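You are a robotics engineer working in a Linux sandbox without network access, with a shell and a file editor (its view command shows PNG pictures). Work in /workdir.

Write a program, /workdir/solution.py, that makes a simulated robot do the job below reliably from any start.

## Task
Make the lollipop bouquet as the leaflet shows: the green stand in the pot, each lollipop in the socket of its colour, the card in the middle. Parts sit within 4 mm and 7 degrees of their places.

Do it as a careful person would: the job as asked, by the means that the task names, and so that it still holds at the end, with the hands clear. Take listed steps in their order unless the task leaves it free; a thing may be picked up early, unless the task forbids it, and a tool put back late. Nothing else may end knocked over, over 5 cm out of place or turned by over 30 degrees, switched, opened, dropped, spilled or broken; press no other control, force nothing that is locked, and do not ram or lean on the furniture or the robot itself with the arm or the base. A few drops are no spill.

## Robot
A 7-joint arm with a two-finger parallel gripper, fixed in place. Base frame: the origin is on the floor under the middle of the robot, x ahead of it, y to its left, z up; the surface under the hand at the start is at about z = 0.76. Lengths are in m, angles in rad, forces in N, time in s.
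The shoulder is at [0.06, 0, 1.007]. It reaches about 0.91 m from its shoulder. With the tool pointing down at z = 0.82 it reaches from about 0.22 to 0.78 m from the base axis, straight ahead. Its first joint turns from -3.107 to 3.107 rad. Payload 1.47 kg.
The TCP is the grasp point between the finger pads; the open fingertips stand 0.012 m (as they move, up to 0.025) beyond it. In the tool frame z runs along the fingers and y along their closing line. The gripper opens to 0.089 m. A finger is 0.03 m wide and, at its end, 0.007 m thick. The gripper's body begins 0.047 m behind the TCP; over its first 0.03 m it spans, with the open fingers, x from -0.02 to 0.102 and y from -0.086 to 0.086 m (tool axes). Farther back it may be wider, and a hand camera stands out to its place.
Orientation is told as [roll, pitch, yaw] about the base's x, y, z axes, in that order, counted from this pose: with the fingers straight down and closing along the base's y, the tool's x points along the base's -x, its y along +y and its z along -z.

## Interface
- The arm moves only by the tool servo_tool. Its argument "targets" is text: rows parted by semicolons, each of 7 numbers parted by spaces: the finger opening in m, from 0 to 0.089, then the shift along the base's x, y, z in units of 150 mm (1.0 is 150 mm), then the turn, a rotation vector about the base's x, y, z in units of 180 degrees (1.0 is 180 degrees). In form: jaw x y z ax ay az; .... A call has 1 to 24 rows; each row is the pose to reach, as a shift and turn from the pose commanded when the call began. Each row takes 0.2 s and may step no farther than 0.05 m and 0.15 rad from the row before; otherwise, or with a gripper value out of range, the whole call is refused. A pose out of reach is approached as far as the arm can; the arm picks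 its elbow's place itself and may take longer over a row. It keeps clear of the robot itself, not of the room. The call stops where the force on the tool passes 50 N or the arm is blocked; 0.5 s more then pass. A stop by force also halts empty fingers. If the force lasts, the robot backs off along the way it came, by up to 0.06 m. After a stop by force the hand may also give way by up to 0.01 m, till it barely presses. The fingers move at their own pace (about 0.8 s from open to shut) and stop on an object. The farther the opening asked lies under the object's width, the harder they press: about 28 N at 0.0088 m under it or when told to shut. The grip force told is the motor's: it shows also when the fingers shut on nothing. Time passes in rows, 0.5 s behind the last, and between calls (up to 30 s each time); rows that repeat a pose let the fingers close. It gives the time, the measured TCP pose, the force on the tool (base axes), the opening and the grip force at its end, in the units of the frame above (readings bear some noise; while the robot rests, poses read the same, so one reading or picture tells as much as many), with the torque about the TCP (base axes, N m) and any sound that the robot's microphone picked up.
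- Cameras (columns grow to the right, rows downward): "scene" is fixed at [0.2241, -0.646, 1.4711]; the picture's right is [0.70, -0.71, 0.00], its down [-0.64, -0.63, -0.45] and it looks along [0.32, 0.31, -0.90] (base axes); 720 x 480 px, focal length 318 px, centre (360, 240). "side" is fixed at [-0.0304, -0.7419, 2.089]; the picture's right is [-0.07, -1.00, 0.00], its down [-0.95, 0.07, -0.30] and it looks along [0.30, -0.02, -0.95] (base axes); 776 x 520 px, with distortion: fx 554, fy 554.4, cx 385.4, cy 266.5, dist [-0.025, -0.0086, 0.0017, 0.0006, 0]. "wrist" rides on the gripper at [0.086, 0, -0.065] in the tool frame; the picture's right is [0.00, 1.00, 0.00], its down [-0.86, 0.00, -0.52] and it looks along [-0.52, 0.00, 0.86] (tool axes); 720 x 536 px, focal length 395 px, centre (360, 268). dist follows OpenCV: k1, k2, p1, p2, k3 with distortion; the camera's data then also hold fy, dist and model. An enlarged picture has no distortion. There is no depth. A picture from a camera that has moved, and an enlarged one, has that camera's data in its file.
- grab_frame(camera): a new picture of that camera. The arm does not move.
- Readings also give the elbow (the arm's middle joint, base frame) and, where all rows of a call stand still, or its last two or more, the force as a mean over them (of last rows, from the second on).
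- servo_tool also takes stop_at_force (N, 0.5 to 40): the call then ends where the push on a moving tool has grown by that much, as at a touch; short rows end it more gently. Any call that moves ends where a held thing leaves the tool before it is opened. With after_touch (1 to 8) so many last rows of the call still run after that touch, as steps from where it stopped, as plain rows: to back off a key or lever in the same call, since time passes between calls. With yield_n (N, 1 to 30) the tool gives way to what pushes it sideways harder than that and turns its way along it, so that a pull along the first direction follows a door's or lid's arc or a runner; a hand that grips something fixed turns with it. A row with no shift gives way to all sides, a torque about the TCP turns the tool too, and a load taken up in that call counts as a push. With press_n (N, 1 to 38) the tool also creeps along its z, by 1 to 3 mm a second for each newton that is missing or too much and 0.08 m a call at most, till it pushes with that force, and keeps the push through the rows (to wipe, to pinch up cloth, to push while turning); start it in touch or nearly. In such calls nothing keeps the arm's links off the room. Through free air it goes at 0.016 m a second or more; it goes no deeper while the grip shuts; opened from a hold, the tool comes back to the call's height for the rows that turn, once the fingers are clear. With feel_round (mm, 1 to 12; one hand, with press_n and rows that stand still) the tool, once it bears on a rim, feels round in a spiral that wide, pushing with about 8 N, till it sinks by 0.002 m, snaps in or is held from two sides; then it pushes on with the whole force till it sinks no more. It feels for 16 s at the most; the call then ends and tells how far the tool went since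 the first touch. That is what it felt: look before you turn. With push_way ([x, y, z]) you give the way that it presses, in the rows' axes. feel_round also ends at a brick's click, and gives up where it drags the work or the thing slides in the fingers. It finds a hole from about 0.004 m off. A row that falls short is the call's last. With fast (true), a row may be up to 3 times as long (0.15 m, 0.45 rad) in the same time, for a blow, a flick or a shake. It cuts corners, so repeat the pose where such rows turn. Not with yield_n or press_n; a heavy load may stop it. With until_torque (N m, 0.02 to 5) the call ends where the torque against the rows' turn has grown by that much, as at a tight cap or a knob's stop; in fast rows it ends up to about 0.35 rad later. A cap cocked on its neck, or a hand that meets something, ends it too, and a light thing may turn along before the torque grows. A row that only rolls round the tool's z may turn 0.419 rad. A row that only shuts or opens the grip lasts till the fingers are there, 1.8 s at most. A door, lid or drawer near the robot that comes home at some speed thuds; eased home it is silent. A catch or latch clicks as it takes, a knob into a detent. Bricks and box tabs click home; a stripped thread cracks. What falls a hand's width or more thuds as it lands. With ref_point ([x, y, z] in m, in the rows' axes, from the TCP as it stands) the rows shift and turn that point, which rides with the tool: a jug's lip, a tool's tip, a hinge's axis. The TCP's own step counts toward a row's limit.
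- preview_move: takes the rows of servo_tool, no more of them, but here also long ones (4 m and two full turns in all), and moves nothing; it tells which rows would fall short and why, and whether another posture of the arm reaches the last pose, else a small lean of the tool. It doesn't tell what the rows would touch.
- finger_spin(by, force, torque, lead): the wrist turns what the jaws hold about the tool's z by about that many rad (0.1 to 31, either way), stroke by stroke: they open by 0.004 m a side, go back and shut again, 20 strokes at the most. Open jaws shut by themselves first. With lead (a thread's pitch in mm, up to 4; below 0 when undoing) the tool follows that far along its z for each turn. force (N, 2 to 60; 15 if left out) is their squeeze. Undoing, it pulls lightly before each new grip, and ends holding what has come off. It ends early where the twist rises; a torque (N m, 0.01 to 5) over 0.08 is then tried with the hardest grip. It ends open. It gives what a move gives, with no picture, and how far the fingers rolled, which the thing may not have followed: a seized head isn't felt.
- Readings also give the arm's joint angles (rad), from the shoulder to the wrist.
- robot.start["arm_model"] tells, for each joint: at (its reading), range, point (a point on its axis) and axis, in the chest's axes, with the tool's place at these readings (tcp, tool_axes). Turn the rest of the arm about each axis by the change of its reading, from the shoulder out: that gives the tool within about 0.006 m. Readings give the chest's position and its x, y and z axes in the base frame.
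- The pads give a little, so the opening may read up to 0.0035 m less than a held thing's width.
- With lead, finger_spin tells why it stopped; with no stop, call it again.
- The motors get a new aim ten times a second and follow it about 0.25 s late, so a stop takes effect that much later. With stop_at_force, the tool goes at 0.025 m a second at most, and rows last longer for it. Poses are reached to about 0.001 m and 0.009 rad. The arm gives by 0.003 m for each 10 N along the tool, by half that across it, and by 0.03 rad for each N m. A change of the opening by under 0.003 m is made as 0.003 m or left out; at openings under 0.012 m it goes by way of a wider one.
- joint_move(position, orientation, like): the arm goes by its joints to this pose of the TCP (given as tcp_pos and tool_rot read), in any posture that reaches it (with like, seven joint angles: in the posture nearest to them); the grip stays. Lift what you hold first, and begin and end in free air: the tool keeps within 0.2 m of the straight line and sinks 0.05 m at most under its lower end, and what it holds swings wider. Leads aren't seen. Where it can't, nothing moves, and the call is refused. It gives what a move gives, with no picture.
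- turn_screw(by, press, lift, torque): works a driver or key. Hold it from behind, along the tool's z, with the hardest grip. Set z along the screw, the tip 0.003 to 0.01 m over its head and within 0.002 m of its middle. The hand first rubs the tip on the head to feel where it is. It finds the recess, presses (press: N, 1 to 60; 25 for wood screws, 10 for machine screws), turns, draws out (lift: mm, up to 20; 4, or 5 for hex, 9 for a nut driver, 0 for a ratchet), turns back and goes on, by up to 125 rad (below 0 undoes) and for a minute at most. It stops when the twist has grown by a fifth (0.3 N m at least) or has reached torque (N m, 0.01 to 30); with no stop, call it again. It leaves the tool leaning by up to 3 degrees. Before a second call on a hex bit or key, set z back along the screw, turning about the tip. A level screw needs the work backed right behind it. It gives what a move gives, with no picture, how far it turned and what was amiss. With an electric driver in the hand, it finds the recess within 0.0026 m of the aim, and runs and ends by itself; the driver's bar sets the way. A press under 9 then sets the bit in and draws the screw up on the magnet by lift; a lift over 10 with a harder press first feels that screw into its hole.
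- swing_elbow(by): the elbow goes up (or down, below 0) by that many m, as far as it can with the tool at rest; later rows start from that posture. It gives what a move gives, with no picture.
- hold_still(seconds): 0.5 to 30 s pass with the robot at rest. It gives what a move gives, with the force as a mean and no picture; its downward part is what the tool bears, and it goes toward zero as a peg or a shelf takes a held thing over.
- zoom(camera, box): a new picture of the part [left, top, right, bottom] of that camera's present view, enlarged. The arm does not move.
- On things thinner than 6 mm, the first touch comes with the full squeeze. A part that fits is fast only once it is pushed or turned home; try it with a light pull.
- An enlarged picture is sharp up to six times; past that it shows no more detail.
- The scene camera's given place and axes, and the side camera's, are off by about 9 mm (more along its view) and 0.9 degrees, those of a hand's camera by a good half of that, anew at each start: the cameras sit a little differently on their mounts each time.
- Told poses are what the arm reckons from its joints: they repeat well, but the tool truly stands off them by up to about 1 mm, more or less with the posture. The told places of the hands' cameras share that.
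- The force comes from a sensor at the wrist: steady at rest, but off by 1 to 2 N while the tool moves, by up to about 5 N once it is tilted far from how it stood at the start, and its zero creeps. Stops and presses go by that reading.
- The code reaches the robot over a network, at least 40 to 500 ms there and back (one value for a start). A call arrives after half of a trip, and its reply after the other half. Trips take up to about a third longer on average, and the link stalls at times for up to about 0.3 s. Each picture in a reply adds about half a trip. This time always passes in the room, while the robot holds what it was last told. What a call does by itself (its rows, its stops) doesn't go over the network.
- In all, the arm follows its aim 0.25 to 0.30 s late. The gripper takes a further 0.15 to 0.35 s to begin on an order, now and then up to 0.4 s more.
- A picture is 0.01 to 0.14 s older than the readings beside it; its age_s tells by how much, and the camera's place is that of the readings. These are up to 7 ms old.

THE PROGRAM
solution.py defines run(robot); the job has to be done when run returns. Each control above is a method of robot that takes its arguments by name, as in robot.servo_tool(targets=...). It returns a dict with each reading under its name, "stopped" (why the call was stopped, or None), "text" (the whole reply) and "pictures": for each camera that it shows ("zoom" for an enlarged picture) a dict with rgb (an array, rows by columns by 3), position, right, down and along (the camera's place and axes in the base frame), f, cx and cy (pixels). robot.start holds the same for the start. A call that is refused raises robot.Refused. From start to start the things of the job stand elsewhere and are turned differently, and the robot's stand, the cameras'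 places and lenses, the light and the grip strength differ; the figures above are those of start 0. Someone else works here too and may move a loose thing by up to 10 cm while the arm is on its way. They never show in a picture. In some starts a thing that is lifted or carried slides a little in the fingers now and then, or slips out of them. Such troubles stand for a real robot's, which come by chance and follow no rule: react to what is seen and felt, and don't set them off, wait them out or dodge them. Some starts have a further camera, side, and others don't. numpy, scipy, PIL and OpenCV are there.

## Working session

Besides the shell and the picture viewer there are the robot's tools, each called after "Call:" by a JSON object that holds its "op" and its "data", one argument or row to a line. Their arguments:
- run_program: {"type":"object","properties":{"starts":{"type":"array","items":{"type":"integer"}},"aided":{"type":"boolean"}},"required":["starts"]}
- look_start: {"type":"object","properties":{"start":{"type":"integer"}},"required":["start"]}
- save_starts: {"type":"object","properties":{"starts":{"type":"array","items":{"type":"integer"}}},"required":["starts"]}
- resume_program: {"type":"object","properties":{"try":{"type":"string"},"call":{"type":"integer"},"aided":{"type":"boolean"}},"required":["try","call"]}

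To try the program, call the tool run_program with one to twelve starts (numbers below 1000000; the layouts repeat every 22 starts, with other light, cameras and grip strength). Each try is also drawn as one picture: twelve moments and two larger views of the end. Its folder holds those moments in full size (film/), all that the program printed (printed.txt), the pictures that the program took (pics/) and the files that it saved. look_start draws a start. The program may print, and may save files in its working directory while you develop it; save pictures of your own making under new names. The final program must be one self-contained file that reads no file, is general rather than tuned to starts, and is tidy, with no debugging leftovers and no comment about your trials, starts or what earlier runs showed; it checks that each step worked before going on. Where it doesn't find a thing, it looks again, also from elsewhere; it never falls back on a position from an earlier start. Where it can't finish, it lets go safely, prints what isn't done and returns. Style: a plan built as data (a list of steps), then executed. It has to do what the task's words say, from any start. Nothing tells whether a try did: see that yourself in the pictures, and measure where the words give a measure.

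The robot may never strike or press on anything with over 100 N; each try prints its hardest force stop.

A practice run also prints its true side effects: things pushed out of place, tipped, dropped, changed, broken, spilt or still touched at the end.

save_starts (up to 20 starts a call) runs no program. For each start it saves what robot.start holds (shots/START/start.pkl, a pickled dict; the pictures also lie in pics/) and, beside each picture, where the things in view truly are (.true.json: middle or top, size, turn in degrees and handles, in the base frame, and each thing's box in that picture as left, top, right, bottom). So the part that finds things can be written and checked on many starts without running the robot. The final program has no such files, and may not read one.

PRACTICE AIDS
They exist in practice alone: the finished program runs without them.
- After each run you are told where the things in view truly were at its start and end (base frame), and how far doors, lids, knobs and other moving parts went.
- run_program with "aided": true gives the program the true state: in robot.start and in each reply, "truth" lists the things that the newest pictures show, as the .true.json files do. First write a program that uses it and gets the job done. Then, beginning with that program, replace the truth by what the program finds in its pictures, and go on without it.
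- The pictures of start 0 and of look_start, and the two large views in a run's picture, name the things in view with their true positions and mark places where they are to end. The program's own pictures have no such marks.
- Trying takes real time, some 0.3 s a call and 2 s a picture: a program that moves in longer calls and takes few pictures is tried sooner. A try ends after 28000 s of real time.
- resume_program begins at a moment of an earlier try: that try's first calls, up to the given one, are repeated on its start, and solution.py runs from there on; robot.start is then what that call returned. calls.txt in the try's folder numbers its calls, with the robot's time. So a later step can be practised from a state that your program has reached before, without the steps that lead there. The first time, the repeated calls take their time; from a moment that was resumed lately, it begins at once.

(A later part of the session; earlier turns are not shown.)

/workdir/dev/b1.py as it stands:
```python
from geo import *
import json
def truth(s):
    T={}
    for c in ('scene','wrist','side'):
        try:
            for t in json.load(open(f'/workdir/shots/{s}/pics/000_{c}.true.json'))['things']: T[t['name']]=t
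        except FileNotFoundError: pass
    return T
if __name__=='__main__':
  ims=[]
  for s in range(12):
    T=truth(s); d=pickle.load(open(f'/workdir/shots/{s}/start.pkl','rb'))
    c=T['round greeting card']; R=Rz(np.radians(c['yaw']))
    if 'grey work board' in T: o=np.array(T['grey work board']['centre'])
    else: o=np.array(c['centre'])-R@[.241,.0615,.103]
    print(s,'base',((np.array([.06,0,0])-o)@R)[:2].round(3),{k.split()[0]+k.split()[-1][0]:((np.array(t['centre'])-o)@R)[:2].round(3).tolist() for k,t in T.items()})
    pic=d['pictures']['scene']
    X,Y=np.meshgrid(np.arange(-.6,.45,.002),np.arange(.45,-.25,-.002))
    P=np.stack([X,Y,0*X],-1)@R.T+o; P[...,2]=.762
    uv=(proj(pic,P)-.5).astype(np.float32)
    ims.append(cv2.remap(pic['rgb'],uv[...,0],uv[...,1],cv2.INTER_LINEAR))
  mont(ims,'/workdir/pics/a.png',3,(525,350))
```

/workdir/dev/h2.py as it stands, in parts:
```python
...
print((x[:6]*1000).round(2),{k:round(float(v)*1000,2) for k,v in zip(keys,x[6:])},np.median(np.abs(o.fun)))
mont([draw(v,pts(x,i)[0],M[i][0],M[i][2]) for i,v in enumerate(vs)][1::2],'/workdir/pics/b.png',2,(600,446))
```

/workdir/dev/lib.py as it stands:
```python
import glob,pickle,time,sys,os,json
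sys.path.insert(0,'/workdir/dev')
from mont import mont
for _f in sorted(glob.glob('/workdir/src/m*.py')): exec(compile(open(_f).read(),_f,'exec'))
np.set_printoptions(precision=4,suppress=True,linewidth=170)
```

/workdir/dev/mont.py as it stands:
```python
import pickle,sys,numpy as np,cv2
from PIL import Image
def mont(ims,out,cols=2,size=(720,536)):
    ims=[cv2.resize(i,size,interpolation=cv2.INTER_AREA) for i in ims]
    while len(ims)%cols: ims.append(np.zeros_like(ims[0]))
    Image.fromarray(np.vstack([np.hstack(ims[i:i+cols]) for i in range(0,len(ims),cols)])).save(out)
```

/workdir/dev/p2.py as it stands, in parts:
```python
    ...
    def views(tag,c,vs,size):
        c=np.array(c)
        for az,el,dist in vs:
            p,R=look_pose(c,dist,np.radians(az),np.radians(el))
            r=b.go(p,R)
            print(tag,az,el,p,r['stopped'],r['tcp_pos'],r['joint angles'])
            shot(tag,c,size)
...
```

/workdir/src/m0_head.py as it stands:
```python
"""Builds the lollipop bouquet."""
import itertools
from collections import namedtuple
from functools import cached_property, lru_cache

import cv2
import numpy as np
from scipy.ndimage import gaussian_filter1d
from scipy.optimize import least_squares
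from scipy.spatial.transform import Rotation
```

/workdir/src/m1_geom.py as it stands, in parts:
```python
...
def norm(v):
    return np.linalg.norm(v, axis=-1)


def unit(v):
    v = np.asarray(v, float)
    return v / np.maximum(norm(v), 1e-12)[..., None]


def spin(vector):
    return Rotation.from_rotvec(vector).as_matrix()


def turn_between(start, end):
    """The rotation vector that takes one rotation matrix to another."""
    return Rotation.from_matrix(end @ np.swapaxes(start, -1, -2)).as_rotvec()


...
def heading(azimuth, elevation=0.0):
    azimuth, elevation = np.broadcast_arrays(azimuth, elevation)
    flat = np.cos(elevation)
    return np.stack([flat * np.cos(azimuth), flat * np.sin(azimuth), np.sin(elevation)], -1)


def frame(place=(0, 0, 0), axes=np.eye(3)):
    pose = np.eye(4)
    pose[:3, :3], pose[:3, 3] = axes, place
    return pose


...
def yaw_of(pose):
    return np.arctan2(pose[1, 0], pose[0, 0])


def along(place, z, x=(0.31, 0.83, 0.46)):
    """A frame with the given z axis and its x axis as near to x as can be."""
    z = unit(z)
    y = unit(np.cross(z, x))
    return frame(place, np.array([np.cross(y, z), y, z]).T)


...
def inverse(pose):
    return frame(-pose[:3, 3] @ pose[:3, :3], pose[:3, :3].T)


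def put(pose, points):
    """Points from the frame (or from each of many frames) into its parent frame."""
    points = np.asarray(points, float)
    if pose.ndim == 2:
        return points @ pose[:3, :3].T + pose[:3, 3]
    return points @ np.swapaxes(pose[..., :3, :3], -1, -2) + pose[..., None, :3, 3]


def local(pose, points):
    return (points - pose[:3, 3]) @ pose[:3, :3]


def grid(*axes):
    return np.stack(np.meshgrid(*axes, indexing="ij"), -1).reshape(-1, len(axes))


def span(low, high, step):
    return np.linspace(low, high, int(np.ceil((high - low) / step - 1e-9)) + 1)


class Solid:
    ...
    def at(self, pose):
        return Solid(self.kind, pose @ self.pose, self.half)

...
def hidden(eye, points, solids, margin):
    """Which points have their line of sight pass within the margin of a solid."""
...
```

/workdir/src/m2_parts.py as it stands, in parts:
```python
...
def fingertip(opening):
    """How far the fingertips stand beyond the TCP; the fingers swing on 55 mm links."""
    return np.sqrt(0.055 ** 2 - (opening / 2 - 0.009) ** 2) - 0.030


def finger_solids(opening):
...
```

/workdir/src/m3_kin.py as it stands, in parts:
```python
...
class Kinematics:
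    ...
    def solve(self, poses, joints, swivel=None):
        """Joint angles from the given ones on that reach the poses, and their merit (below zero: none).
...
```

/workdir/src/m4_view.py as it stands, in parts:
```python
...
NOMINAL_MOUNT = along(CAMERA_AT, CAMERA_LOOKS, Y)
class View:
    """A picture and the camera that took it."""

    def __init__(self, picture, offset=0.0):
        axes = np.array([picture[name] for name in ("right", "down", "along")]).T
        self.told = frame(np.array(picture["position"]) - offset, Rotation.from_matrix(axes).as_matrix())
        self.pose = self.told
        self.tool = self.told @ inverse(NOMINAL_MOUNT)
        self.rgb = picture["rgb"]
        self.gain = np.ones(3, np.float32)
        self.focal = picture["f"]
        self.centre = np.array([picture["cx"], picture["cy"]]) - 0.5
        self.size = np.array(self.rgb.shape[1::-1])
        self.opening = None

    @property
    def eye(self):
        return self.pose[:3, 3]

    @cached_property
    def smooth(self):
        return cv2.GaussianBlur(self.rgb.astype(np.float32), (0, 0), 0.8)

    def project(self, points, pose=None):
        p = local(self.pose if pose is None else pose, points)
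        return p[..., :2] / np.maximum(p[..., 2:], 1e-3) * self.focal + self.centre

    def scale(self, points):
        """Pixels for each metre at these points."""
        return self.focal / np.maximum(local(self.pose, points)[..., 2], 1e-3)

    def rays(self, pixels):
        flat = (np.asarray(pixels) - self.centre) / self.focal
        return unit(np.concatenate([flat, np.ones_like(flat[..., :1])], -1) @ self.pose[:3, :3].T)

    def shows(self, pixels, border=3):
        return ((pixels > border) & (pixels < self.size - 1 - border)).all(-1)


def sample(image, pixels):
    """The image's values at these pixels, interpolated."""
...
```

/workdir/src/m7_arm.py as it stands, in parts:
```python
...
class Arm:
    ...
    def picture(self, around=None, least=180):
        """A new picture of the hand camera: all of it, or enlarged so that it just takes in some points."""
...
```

```bash
cd /workdir; python - <<'E'
p='src/m4_view.py'; s=open(p).read()
s=s.replace('''    def project(self, points, pose=None):
        p = local(self.pose if pose is None else pose, points)
        return p[..., :2] / np.maximum(p[..., 2:], 1e-3) * self.focal + self.centre
''','''    @cached_property
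    def unblocked(self):
        """1 where the fingers do not stand in the picture, else 0."""
        mask = np.ones(self.rgb.shape[:2], np.uint8)
        for solid in finger_solids(self.opening) if self.opening is not None else ():
            corners = local(self.tool, put(self.tool @ solid.pose, grid(*[(-1, 1)] * 3) * solid.half))
            pixels = np.clip(self.project(put(self.tool, corners)), -3000, 3000)
            cv2.fillConvexPoly(mask, cv2.convexHull(pixels.round().astype(np.int32)), 0)
        return cv2.erode(mask, np.ones((7, 7))).astype(np.float32)

    def pixels(self, seen):
        """Where points of the camera's own frame lie in the picture."""
        return seen[..., :2] / np.maximum(seen[..., 2:], 1e-3) * self.focal + self.centre

    def project(self, points):
        return self.pixels(local(self.pose, points))
''').replace('''            corners = local(self.tool, put(self.tool @ solid.pose, grid(*[(-1, 1)] * 3) * solid.half))
            pixels = np.clip(self.project(put(self.tool, corners)), -3000, 3000)
''','''            corners = put(self.tool @ solid.pose, grid(*[(-1, 1)] * 3) * solid.half)
            pixels = np.clip(self.project(corners), -3000, 3000)
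''').replace('''    def shows(self, pixels, border=3):
        return ((pixels > border) & (pixels < self.size - 1 - border)).all(-1)
''','''    def contains(self, pixels):
        return ((pixels > 3) & (pixels < self.size - 4)).all(-1)

    def shows(self, pixels):
        return self.contains(pixels) & (sample(self.unblocked, pixels) > 0.5)
''').replace("def __init__(self, picture, offset=0.0):","def __init__(self, picture, offset=0.0, opening=None):").replace("self.opening = None","self.opening = opening")
open(p,'w').write(s)
E
cat > src/m5_fit.py <<'E'


# ---------------------------------------------------------------- fitting models to the edges in pictures
# A model's edges are rows of marks: a point on an edge, then the edge's direction there.

def line(a, b, count):
    a, b = np.asarray(a, float), np.asarray(b, float)
    return np.c_[np.linspace(a, b, 2 * count + 1)[1::2], np.tile(unit(b - a), (count, 1))]


def oblong(half_x, half_y, z, step):
    corners = np.array([[1, 1, 1], [-1, 1, 1], [-1, -1, 1], [1, -1, 1], [1, 1, 1]]) * [half_x, half_y, z]
    return np.vstack([line(a, b, int(norm(b - a) / step)) for a, b in zip(corners, corners[1:])])


def circle(centre, axis, radius, count):
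    spokes = heading(np.arange(count) * 2 * np.pi / count) @ along(centre, axis)[:3, :3].T
    return np.c_[centre + radius * spokes, np.cross(unit(axis), spokes)]


def ball_outline(centre, radius, eye, count):
    sine = min(radius / norm(eye - centre), 0.9)
    return circle(centre + unit(eye - centre) * radius * sine, eye - centre, radius * np.sqrt(1 - sine ** 2), count)


def rod_outline(a, b, radius, eye, count):
    axes = along(a, b - a, eye - a + 1e-6)
    sine = min(radius / max(local(axes, eye)[0], 1e-6), 0.9)
    offsets = radius * np.array([[sine, side * np.sqrt(1 - sine ** 2), 0] for side in (1, -1)]) @ axes[:3, :3].T
    return np.vstack([line(a + offset, b + offset, count) for offset in offsets])


def twist(values):
    return frame(values[:3], spin(values[3:6]))


def edge_peaks(view, pixels, normals, reach, most):
    """Offsets and strengths (0 to 1) of the clearest edges that cross each pixel's normal."""
    offsets = np.arange(-reach - 2, reach + 2.1, 0.5)
    across = pixels[:, None] + offsets[:, None] * normals[:, None]
    beside = (normals[:, ::-1] * [1.5, -1.5])[:, None]
    profile = sum(sample(view.smooth, across + side * beside) for side in (-1, 0, 1)) / 3
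    slope = norm(gaussian_filter1d(profile, 1.4, axis=1, order=1))
    contrast = (slope / (norm(profile) + 60))[:, 1:-1]
    before, here, after = slope[:, :-2], slope[:, 1:-1], slope[:, 2:]
    strength = np.where((here > before) & (here >= after), contrast ** 2 / (contrast ** 2 + 0.012 ** 2), 0)
    exact = offsets[1:-1] + 0.25 * np.clip((before - after) / np.minimum(before - 2 * here + after, -1e-6), -1, 1)
    rank = np.argsort(-np.where(strength > 0, contrast, 0) * np.exp(-(exact / reach) ** 2), axis=1)[:, :most]
    return np.take_along_axis(exact, rank, 1), np.take_along_axis(strength, rank, 1)


Sight = namedtuple("Sight", "view place marks")
Match = namedtuple("Match", "values doubt support")


def match(sights, spread, search=True):
    """Finds the values that lay the marks onto edges.

    sights(values) lists for each view the marks that it shows and place(values), their frame in the camera's.
    The values lie within about their spread of zero. Also gives their doubt, and each mark's support by an edge."""
    spread = np.asarray(spread, float)
    free = np.flatnonzero(spread)
    values = np.zeros(len(spread))
    chance = np.random.default_rng(0)
    for wide in [search, False, False]:
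        slopes, peaks, strengths = [], [], []
        for view, place, marks in sights(values):
            if not len(marks):
                continue
            pixels = view.pixels(put(place(values), marks[:, :3]))
            tangents = unit(view.pixels(put(place(values), marks[:, :3] + 1e-4 * marks[:, 3:])) - pixels)
            normals = tangents[:, ::-1] * [1, -1]
            moved = [view.pixels(put(place(values + 1e-3 * nudge), marks[:, :3])) for nudge in np.diag(spread)[free]]
            slopes.append(1e3 * ((np.array(moved) - pixels) * normals).sum(-1).T)
            reach = np.clip(2.5 * np.percentile(norm(slopes[-1]), 80), 4, 70) if wide else 4
            offsets, strength = edge_peaks(view, pixels, normals, reach, 8 if wide else 3)
            peaks.append(offsets)
            strengths.append(strength)
        if not slopes:
            return Match(values, spread, np.zeros(1))
        slopes, peaks, strengths = np.vstack(slopes), np.vstack(peaks), np.vstack(strengths)
        steps = values[free][None] / spread[free]
        peaks = peaks + slopes @ steps.T

        def agreement(steps, width):
            misses = ((steps @ slopes.T)[..., None] - peaks).astype(np.float32)
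            return strengths * np.exp(-0.5 * (misses / width) ** 2)

        def merit(steps, width):
            return 40 * agreement(steps, width).max(-1).mean(-1) - 0.5 * (steps ** 2).sum(-1)

        if wide:
            odds = strengths.ravel() ** 2 + 1e-9
            picks = chance.choice(peaks.size, (900, len(free)), p=odds / odds.sum())
            rows = slopes[picks // peaks.shape[1]]
            normal = np.swapaxes(rows, 1, 2) @ rows + np.eye(len(free))
            guesses = np.linalg.solve(normal, (peaks.ravel()[picks, None] * rows).sum(1)[..., None])[..., 0]
            merits = np.concatenate([merit(some, 2.0) for some in np.split(guesses, 9)])
            steps = np.vstack([steps, guesses[np.argsort(-merits)[:14]]])
        for width in (2.5, 1.8, 1.3, 1.0, 0.8, 0.7, 0.7):
            weights = agreement(steps, width)
            weights /= weights.sum(-1, keepdims=True) + 0.3
            normal = (weights.sum(-1)[..., None] * slopes).swapaxes(1, 2) @ slopes + np.eye(len(free))
            steps = np.linalg.solve(normal, ((weights * peaks).sum(-1) @ slopes)[..., None])[..., 0]
        best = merit(steps, 0.9).argmax()
        values[free] = steps[best] * spread[free]
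    doubt = np.zeros(len(spread))
    doubt[free] = np.sqrt(np.diag(np.linalg.inv(normal[best]))) * spread[free]
    return Match(values, doubt, agreement(steps[[best]], 1.0)[0].max(-1))


def visible_marks(model, view, pose, others=(), held=False):
    """The marks of a model at this pose that the view shows."""
    eye = local(pose, view.eye)
    marks = model.edges(eye)
    pixels = view.project(put(pose, marks[:, :3]))
    marks = marks[view.contains(pixels) if held else view.shows(pixels)]
    if len(marks):
        marks = marks[~hidden(eye, marks[:, :3], model.bulk, -0.0004)]
    if len(marks):
        fingers = [solid.at(view.tool) for solid in finger_solids(view.opening)] if held else []
        marks = marks[~hidden(view.eye, put(pose, marks[:, :3]), [*others, *fingers], 0.0005)]
    return marks


Fit = namedtuple("Fit", "pose doubt support marks")


def fit(model, views, pose, spread, others=(), held=False, search=True):
    """The model's pose that suits the views best; the spread is of shifts and turns along its own axes."""
    def sights(values):
        return [Sight(view, lambda v, seen=inverse(view.pose) @ pose: seen @ twist(v),
                      visible_marks(model, view, pose @ twist(values), others, held)) for view in views]

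    values, doubt, support = match(sights, spread, search)
    return Fit(pose @ twist(values), doubt, support.mean(), len(support))


def finger_edges(opening):
    y, z = opening / 2, fingertip(opening)
    marks = np.vstack([line((-0.015, y, z - 0.028), (-0.015, y, z - 0.006), 14),
                       line((-0.010, y, z - 0.0008), (0.010, y, z - 0.0008), 14),
                       line((0.0156, y + 0.0069, z - 0.011), (0.0156, y + 0.0069, z - 0.005), 6),
                       line((0.0148, y + 0.003, z - 0.0012), (0.0148, y + 0.006, z - 0.0012), 5)])
    return np.vstack([marks, marks * [1, -1, 1, 1, -1, 1]])


def calibrate(views, things):
    """How the hand camera sits off its told place, and the poses of things that stand on the board.

    The fingers fix the camera in the hand; things (model, pose, spread) seen from many sides fix its turn."""
    def sights(values):
        found = []
        for view in views:
            view.pose = view.told @ twist(values)
            found.append(Sight(view, lambda v: inverse(NOMINAL_MOUNT @ twist(v)), finger_edges(view.opening)))
            for index, (model, pose, _) in enumerate(things, 1):
                def place(v, told=view.told, pose=pose, own=slice(6 * index, 6 * index + 6)):
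                    return inverse(told @ twist(v)) @ pose @ twist(v[own])
                found.append(Sight(view, place, visible_marks(model, view, view.pose @ place(values))))
        return found
E
cat > src/m5b_models.py <<'E'


# ---------------------------------------------------------------- the things

Model = namedtuple("Model", "bulk edges")

BOARD_MODEL = Model([], lambda eye: oblong(0.300, 0.145, 0, 0.012))
E
cat > dev/sv.py <<'E'
from lib import *
from b1 import truth
def load(s):
    f=sorted(glob.glob(f'/workdir/runs/01[01]_start{s}/data.pkl'))
    if not f: return None
    d=pickle.load(open(f[-1],'rb'))
    d['V']=[View(v['pic'],d['offset'],v['w']) for v in d['views']]
    d['T']=truth(s); return d
def overlay(view,pts,col=(255,0,255),im=None):
    im=view.rgb.copy() if im is None else im
    for u in view.project(pts):
        if abs(u).max()<5000: cv2.circle(im,(int(u[0]*8),int(u[1]*8)),7,col,-1,cv2.LINE_AA,3)
    return im
E
cat > /tmp/v.py <<'E'
import sys; sys.path.insert(0,'/workdir/dev')
from sv import *
for s in range(12):
    d=load(s)
    if not d: continue
    V=d['V']; t=time.time()
    m=match(lambda x:[Sight(v,lambda x:inverse(NOMINAL_MOUNT@twist(x)),finger_edges(v.opening)) for v in V],[.004,.004,.007,.006,.006,.006])
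    print(s,(m.values*1e3).round(1),(m.doubt*1e3).round(1),m.support.mean().round(2),round(time.time()-t,1),[v.opening for v in V][:3])
E
python /tmp/v.py
```

```text
0 [ 6.3 -2.8 10.9  7.9  0.5 -3.7] [0.4 0.3 0.2 3.6 2.9 1.1] 0.83 0.1 [0.0887, 0.0887, 0.0887]
1 [-2.  -2.8 -1.3 -1.1  3.3  2.7] [0.4 0.4 0.2 3.7 2.8 1. ] 0.95 0.1 [0.0889, 0.0889, 0.0889]
2 [ 0.6  5.5 -6.8 -0.7 -1.1 -4.3] [0.4 0.4 0.1 3.9 3.  0.9] 0.95 0.1 [0.0888, 0.0888, 0.0888]
3 [ 4.1  1.4 -6.1  5.4 -2.2  7.1] [0.4 0.4 0.2 3.9 2.9 1. ] 0.92 0.1 [0.0889, 0.0889, 0.0889]
4 [ 2.4 -4.   4.8 -0.3 -1.   3.6] [0.4 0.3 0.2 3.7 2.9 1.1] 0.91 0.1 [0.0888, 0.0888, 0.0888]
5 [ 3.8 -0.4  7.1  4.3 -2.4  8.6] [0.4 0.3 0.1 3.5 2.8 1. ] 0.91 0.1 [0.0887, 0.0887, 0.0887]
6 [  5.8  -1.9 -11.7   1.7   7.7   4.6] [0.4 0.4 0.2 4.  3.  1. ] 0.96 0.1 [0.0888, 0.0888, 0.0888]
7 [ 4.5  0.2 -0.2  1.5 -6.  -5.3] [0.4 0.4 0.2 3.7 2.8 1. ] 0.96 0.1 [0.0887, 0.0887, 0.0887]
8 [-3.4 -1.7  0.4 -2.9 -1.7 -5.2] [0.4 0.4 0.2 3.6 2.8 1. ] 0.95 0.1 [0.0888, 0.0888, 0.0888]
10 [ 3.2 -0.4 10.8  3.3  4.5  5.3] [0.4 0.3 0.1 3.5 2.9 1. ] 0.86 0.1 [0.0888, 0.0888, 0.0888]
11 [ 3.7  5.4  4.6  0.6 -0.2 -3.2] [0.4 0.3 0.1 3.5 2.8 0.9] 0.92 0.1 [0.0888, 0.0888, 0.0888]
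```

```bash
cd /workdir; python - <<'E'
p='src/m5_fit.py'; s=open(p).read()
s=s[:s.index('def finger_edges')].rstrip()+'\n'
open(p,'w').write(s)
E
cat > src/m5b_models.py <<'E'


# ---------------------------------------------------------------- the edges of the things

Model = namedtuple("Model", "bulk edges")


def finger_edges(opening):
    y, z = opening / 2, fingertip(opening)
    marks = np.vstack([line((-0.015, y, z - 0.028), (-0.015, y, z - 0.006), 14),
                       line((-0.010, y, z - 0.0008), (0.010, y, z - 0.0008), 14),
                       line((0.0156, y + 0.0069, z - 0.011), (0.0156, y + 0.0069, z - 0.005), 6),
                       line((0.0148, y + 0.003, z - 0.0012), (0.0148, y + 0.006, z - 0.0012), 5)])
    return np.vstack([marks, marks * [1, -1, 1, 1, -1, 1]])


BOARD_MODEL = Model([], lambda eye: oblong(0.300, 0.145, 0, 0.012))
E
cat >> src/m6_find.py <<'E'


def calibrate(views, board):
    """How the hand camera sits off its told place, and the board's pose and its support by edges.

    The fingers fix the camera's place in the hand; the board's rim, seen from many sides, fixes its turn."""
    def fingers(mount):
        return [Sight(view, lambda v: inverse(NOMINAL_MOUNT @ mount @ twist(v)), finger_edges(view.opening))
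                for view in views[::2]]

    def rims(values):
        return [Sight(view, lambda v, told=view.told: inverse(told @ mount @ twist(v)) @ board @ twist(v[6:]),
                      visible_marks(BOARD_MODEL, view, board)) for view in views]

    def remount():
        for view in views:
            view.pose = view.told @ mount

    mount = twist(match(lambda _: fingers(np.eye(4)), [0.005, 0.005, 0.008, 0.005, 0.005, 0.005]).values)
    remount()
    board = fit(BOARD_MODEL, views, board, [0.02, 0.02, 0.002, 0, 0, 0.03]).pose
    spread = [0.001, 0.001, 0.001, 0.005, 0.005, 0.002, 0.002, 0.002, 0.002, 0, 0, 0.003]
    values = match(lambda v: fingers(mount) + rims(v), spread).values
    mount, board = mount @ twist(values), board @ twist(values[6:])
    remount()
    return mount, fit(BOARD_MODEL, views, board, [0.001, 0.001, 0.001, 0, 0, 0.002], search=False)
E
cat > /tmp/v.py <<'E'
import sys; sys.path.insert(0,'/workdir/dev')
from sv import *
out={}
for s in range(12):
    d=load(s)
    if not d: continue
    V=d['V']; t=time.time()
    mount,F=calibrate(V,d['board']); out[s]=(mount,F.pose)
    per=[fit(BOARD_MODEL,[v],F.pose,[.001,.001,.001,0,0,.002],search=False) for v in V]
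    print(s,(mount[:3,3]*1e3).round(1),(turn_between(np.eye(3),mount[:3,:3])*1e3).round(1),F.pose[:3,3].round(4),round(np.degrees(yaw_of(F.pose)),2),F.support.round(2),round(time.time()-t,1),d['T'].get('grey work board',{}).get('centre'),'perview',(np.std([f.pose[:3,3] for f in per],0)*1e3).round(2))
pickle.dump(out,open('/workdir/dev/cal.pkl','wb'))
E
python /tmp/v.py
```

```text
0 [ 6.   4.1 -1.3] [-1.4  2.4 -4.9] [ 0.3921 -0.517   0.7735] -135.01 0.55 0.3 [0.4, -0.527, 0.764] perview [1.59 0.71 0.82]
1 [-1.8 -3.1 -1.3] [-4.1  1.9  3.2] [ 0.3738 -0.5542  0.7682] -134.89 0.86 0.3 None perview [0.54 0.28 0.36]
2 [ 0.3  5.2 -6.8] [-3.3  0.8 -5. ] [ 0.3997 -0.5274  0.7681] -135.01 0.84 0.3 [0.4, -0.527, 0.764] perview [0.32 0.34 0.24]
3 [ 3.8  1.5 -6.2] [6.4 0.3 7. ] [ 0.3644 -0.563   0.7676] -135.06 0.8 0.3 None perview [0.71 0.51 0.6 ]
4 [ 2.3 -3.9  4.6] [ 1.  -0.1  4.2] [ 0.4709 -0.5272  0.7677] -135.05 0.84 0.3 None perview [0.29 0.44 0.51]
5 [ 3.6 -0.5  7.1] [ 2.6 -0.9  7.6] [ 0.3228 -0.6051  0.7674] -134.87 0.83 0.3 [0.322, -0.605, 0.764] perview [0.36 0.26 0.23]
6 [-2.3  6.5  9.5] [-1.5  8.9 12.4] [ 0.4047 -0.4916  0.7688] -133.31 0.51 0.3 [0.41, -0.505, 0.764] perview [0.86 0.5  0.31]
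7 [ 4.5 -0.1 -0.1] [-2.2 -6.1 -4.5] [ 0.2934 -0.5629  0.768 ] -135.09 0.85 0.3 None perview [0.27 0.23 0.15]
8 [-3.8 -2.2  0.6] [-7.7  0.4 -6.8] [ 0.3641 -0.4912  0.767 ] -134.98 0.81 0.3 [0.364, -0.491, 0.764] perview [0.66 0.28 0.37]
10 [2.7 2.  6.9] [3.3 7.8 4.1] [ 0.3992 -0.5256  0.77  ] -135.16 0.68 0.3 [0.4, -0.527, 0.764] perview [1.03 0.65 0.38]
11 [3.7 5.4 4.6] [ 0.5 -0.4 -2.9] [ 0.4352 -0.4913  0.7674] -134.96 0.88 0.3 [0.435, -0.491, 0.764] perview [0.32 0.28 0.23]
```

```bash
cd /workdir; python - <<'E'
p='src/m5_fit.py'; s=open(p).read()
a=s.index('Sight = namedtuple'); b=s.index('def visible_marks')
s=s[:a]+'''class Edges:
    """The edges near a model's marks, and how the marks move toward them as the model does (taken as linear).

    Steps are changes of the model's values, counted in their spreads."""

    def __init__(self, slopes, peaks, strengths):
        self.slopes, self.peaks, self.strengths = (np.float32(np.vstack(part)) for part in (slopes, peaks, strengths))
        self.prior = np.eye(self.slopes.shape[1])

    def agreement(self, steps, width):
        misses = (np.float32(steps) @ self.slopes.T)[..., None] - self.peaks
        return self.strengths * np.exp(-0.5 * np.minimum((misses / width) ** 2, 60))

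    def ranked(self, steps, width):
        merit = 60 * self.agreement(steps, width).max(-1).mean(-1) - 0.5 * (steps ** 2).sum(-1)
        return steps[np.argsort(-merit)]

    def stiffness(self, weights):
        return (weights.sum(-1)[..., None] * self.slopes).swapaxes(-1, -2) @ self.slopes + self.prior

    def settle(self, steps, widths):
        for width in widths:
            weights = self.agreement(steps, width)
            weights /= weights.sum(-1, keepdims=True) + 0.3
            pull = (weights * self.peaks).sum(-1) @ self.slopes
            steps = np.linalg.solve(self.stiffness(weights), pull[..., None])[..., 0]
        return self.ranked(steps, widths[-1] + 0.2)

    def search(self, steps):
        """Tries steps through a few edges each, drawn at first at random, then mostly from the best steps so far."""
        chance = np.random.default_rng(0)
        anywhere = np.float64(self.strengths.ravel()) ** 2 + 1e-9
        for keep in (0, 0.6, 0.6, 0.6, 0.6):
            odds = np.float64(self.agreement(steps, 1.5).reshape(len(steps), -1)) + 1e-9
            odds = keep * odds / odds.sum(1, keepdims=True) + (1 - keep) * anywhere / anywhere.sum()
            picks = np.vstack([chance.choice(len(row), (400 // len(odds), len(self.prior)), p=row) for row in odds])
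            rows = self.slopes[picks // self.peaks.shape[1]]
            pull = (self.peaks.ravel()[picks, None] * rows).sum(1)
            tries = np.linalg.solve(rows.swapaxes(1, 2) @ rows + self.prior, pull[..., None])[..., 0]
            steps = self.settle(np.vstack([steps, self.ranked(tries, 2.0)[:12]]), (2.5, 1.5, 1.0))
            apart = np.abs((steps[:, None] - steps) @ self.slopes.T).mean(-1) > 0.7
            steps = steps[(apart | ~np.tri(len(steps), k=-1, dtype=bool)).all(1)][:8]
        return steps


Sight = namedtuple("Sight", "view place marks")
Match = namedtuple("Match", "values doubt support")


def match(sights, spread, search=True):
    """Finds the values that lay marks onto edges, how doubtful each is, and each mark's support by an edge.

    sights(values) lists views, the marks that each shows, and place(values): their frame in the camera's.
    The values lie within about their spread of zero."""
    spread = np.asarray(spread, float)
    free = np.flatnonzero(spread)
    values, doubt = np.zeros((2, len(spread)))
    for wide in (search, False, False):
        steps, parts = values[free][None] / spread[free], []
        for view, place, marks in sights(values):
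            if len(marks):
                pixels = view.pixels(put(place(values), marks[:, :3]))
                tangents = unit(view.pixels(put(place(values), marks[:, :3] + 1e-4 * marks[:, 3:])) - pixels)
                normals = tangents[:, ::-1] * [1, -1]
                moved = [view.pixels(put(place(values + 1e-3 * step), marks[:, :3])) for step in np.diag(spread)[free]]
                slopes = 1e3 * ((moved - pixels) * normals).sum(-1).T
                reach = np.clip(2.5 * np.percentile(norm(slopes), 80), 5, 80) if wide else 5
                peaks, strengths = edge_peaks(view, pixels, normals, reach, int(np.clip(reach / 4, 3, 10)))
                parts.append((slopes, peaks + slopes @ steps.T, strengths))
        if not parts:
            return Match(values, spread, np.zeros(1))
        edges = Edges(*zip(*parts))
        steps = edges.settle(edges.search(steps) if wide else steps, (1.5, 1.0, 0.8, 0.7, 0.7))
        values[free] = steps[0] * spread[free]
    agreement = edges.agreement(steps[0], 1.0)
    doubt[free] = np.sqrt(np.diag(np.linalg.inv(edges.stiffness(agreement)))) * spread[free]
    return Match(values, doubt, agreement.max(-1))


'''+s[b:]
open(p,'w').write(s)
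p='src/m6_find.py'; s=open(p).read()
s=s.replace('''    def fingers(mount):
        return [Sight(view, lambda v: inverse(NOMINAL_MOUNT @ mount @ twist(v)), finger_edges(view.opening))
                for view in views[::2]]
''','''    blend = copy.copy(views[0])
    blend.smooth = np.mean([view.smooth for view in views], 0)

    def fingers(mount):
        return [Sight(blend, lambda v: inverse(NOMINAL_MOUNT @ mount @ twist(v)), finger_edges(blend.opening))]
''')
open(p,'w').write(s)
p='src/m0_head.py'; s=open(p).read()
s=s.replace('import itertools','import copy\nimport itertools'); open(p,'w').write(s)
E
python /tmp/v.py
```

```text
0 [ 6.  -2.7 10.6] [ 9.8  2.2 -5.6] [ 0.4    -0.5272  0.7672] -134.93 0.8 0.4 [0.4, -0.527, 0.764] perview [0.58 0.35 0.28]
1 [-1.8 -3.1 -1.5] [-4.1  2.   3.3] [ 0.3738 -0.5542  0.7683] -134.9 0.86 0.3 None perview [0.52 0.28 0.35]
2 [ 0.3  5.3 -7. ] [-3.3  0.8 -5. ] [ 0.3997 -0.5274  0.7682] -135.01 0.85 0.3 [0.4, -0.527, 0.764] perview [0.3  0.31 0.24]
3 [ 3.7  1.5 -6.2] [6.2 1.7 8.2] [ 0.3639 -0.5632  0.7676] -135.12 0.8 0.3 None perview [0.63 0.41 0.64]
4 [ 2.3 -3.9  4.5] [0.9 0.2 4.5] [ 0.4707 -0.5273  0.7678] -135.06 0.84 0.3 None perview [0.3  0.39 0.5 ]
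5 [ 3.6 -0.5  7. ] [ 2.6 -0.7  7.9] [ 0.3227 -0.6052  0.7675] -134.88 0.84 0.3 [0.322, -0.605, 0.764] perview [0.35 0.22 0.21]
6 [  5.4  -2.  -12.2] [ 1.  10.9  5. ] [ 0.411  -0.5056  0.767 ] -132.86 0.87 0.3 [0.41, -0.505, 0.764] perview [0.53 0.34 0.35]
7 [ 4.5 -0.1 -0.2] [-2.1 -5.8 -4.1] [ 0.2933 -0.563   0.7681] -135.11 0.85 0.3 None perview [0.25 0.2  0.15]
8 [-3.8 -2.2  0.4] [-7.8  0.3 -7. ] [ 0.3641 -0.4912  0.767 ] -134.98 0.82 0.3 [0.364, -0.491, 0.764] perview [0.62 0.29 0.37]
10 [ 2.6 -0.7 10.8] [1.  9.3 4.1] [ 0.4    -0.5269  0.7676] -135.04 0.88 0.3 [0.4, -0.527, 0.764] perview [0.18 0.36 0.15]
11 [3.7 5.4 4.5] [ 0.4 -0.3 -2.6] [ 0.4352 -0.4914  0.7674] -134.97 0.89 0.3 [0.435, -0.491, 0.764] perview [0.3  0.25 0.21]
```

```bash
cd /workdir; cat > /tmp/v.py <<'E'
import sys; sys.path.insert(0,'/workdir/dev')
from sv import *
cal=pickle.load(open('/workdir/dev/cal.pkl','rb'))
ims=[]
for s,(mount,B) in cal.items():
    d=load(s); V=d['V']
    for v in V: v.pose=v.told@mount
    def S(x):
        M=np.diag([1+x[6]/.3,1+x[7]/.145,1,1])
        return [Sight(v,lambda x,v=v:inverse(v.pose)@B@twist(x)@np.diag([1+x[6]/.3,1+x[7]/.145,1,1]),visible_marks(BOARD_MODEL,v,B)) for v in V]
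    m=match(S,[.002,.002,.003,0,0,.003,.002,.002])
    P=put(B,grid(span(-.28,.28,.01),span(-.13,.13,.01),[0]))
    cols=[np.median(sample(v.smooth,v.project(P))[v.shows(v.project(P))],0) for v in V]
    print(s,(m.values*1e3).round(1)[[2,6,7]],round(B[2,3]+m.values[2],4),np.median(cols,0).round(),np.array(cols).mean(1).round())
    ims.append(V[2].rgb)
mont(ims,'/workdir/pics/b.png',4,(450,335))
E
python /tmp/v.py
```

```text
0 [ 0.9 -0.5 -0.5] 0.7681 [154. 157. 156.] [172. 169. 158. 147. 154. 150.]
1 [ 0.6 -0.4 -0.4] 0.7689 [146. 144. 139.] [152. 157. 138. 138. 143. 143.]
2 [ 0.6 -0.4 -0.4] 0.7688 [145. 162. 161.] [165. 174. 138. 147. 146. 167.]
3 [ 0.5 -0.3 -0.3] 0.7681 [153. 153. 143.] [173. 152. 156. 144. 146. 147.]
4 [ 0.9 -0.6 -0.5] 0.7687 [138. 147. 143.] [156. 144. 139. 120. 141. 153.]
5 [ 0.7 -0.5 -0.4] 0.7682 [155. 163. 173.] [167. 185. 160. 150. 153. 173.]
6 [ 0.7 -0.5 -0.5] 0.7678 [156. 151. 146.] [151. 168. 151. 139. 149. 162.]
7 [ 0.4 -0.2 -0.3] 0.7684 [152. 150. 145.] [148. 155. 150. 140. 140. 151.]
8 [ 0.8 -0.4 -0.5] 0.7678 [158. 150. 140.] [160. 163. 136. 149. 148. 150.]
10 [ 0.3 -0.2 -0.2] 0.768 [148. 141. 136.] [139. 155. 144. 135. 148. 138.]
11 [ 0.4 -0.3 -0.3] 0.7678 [170. 161. 154.] [170. 171. 145. 156. 162. 161.]
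```

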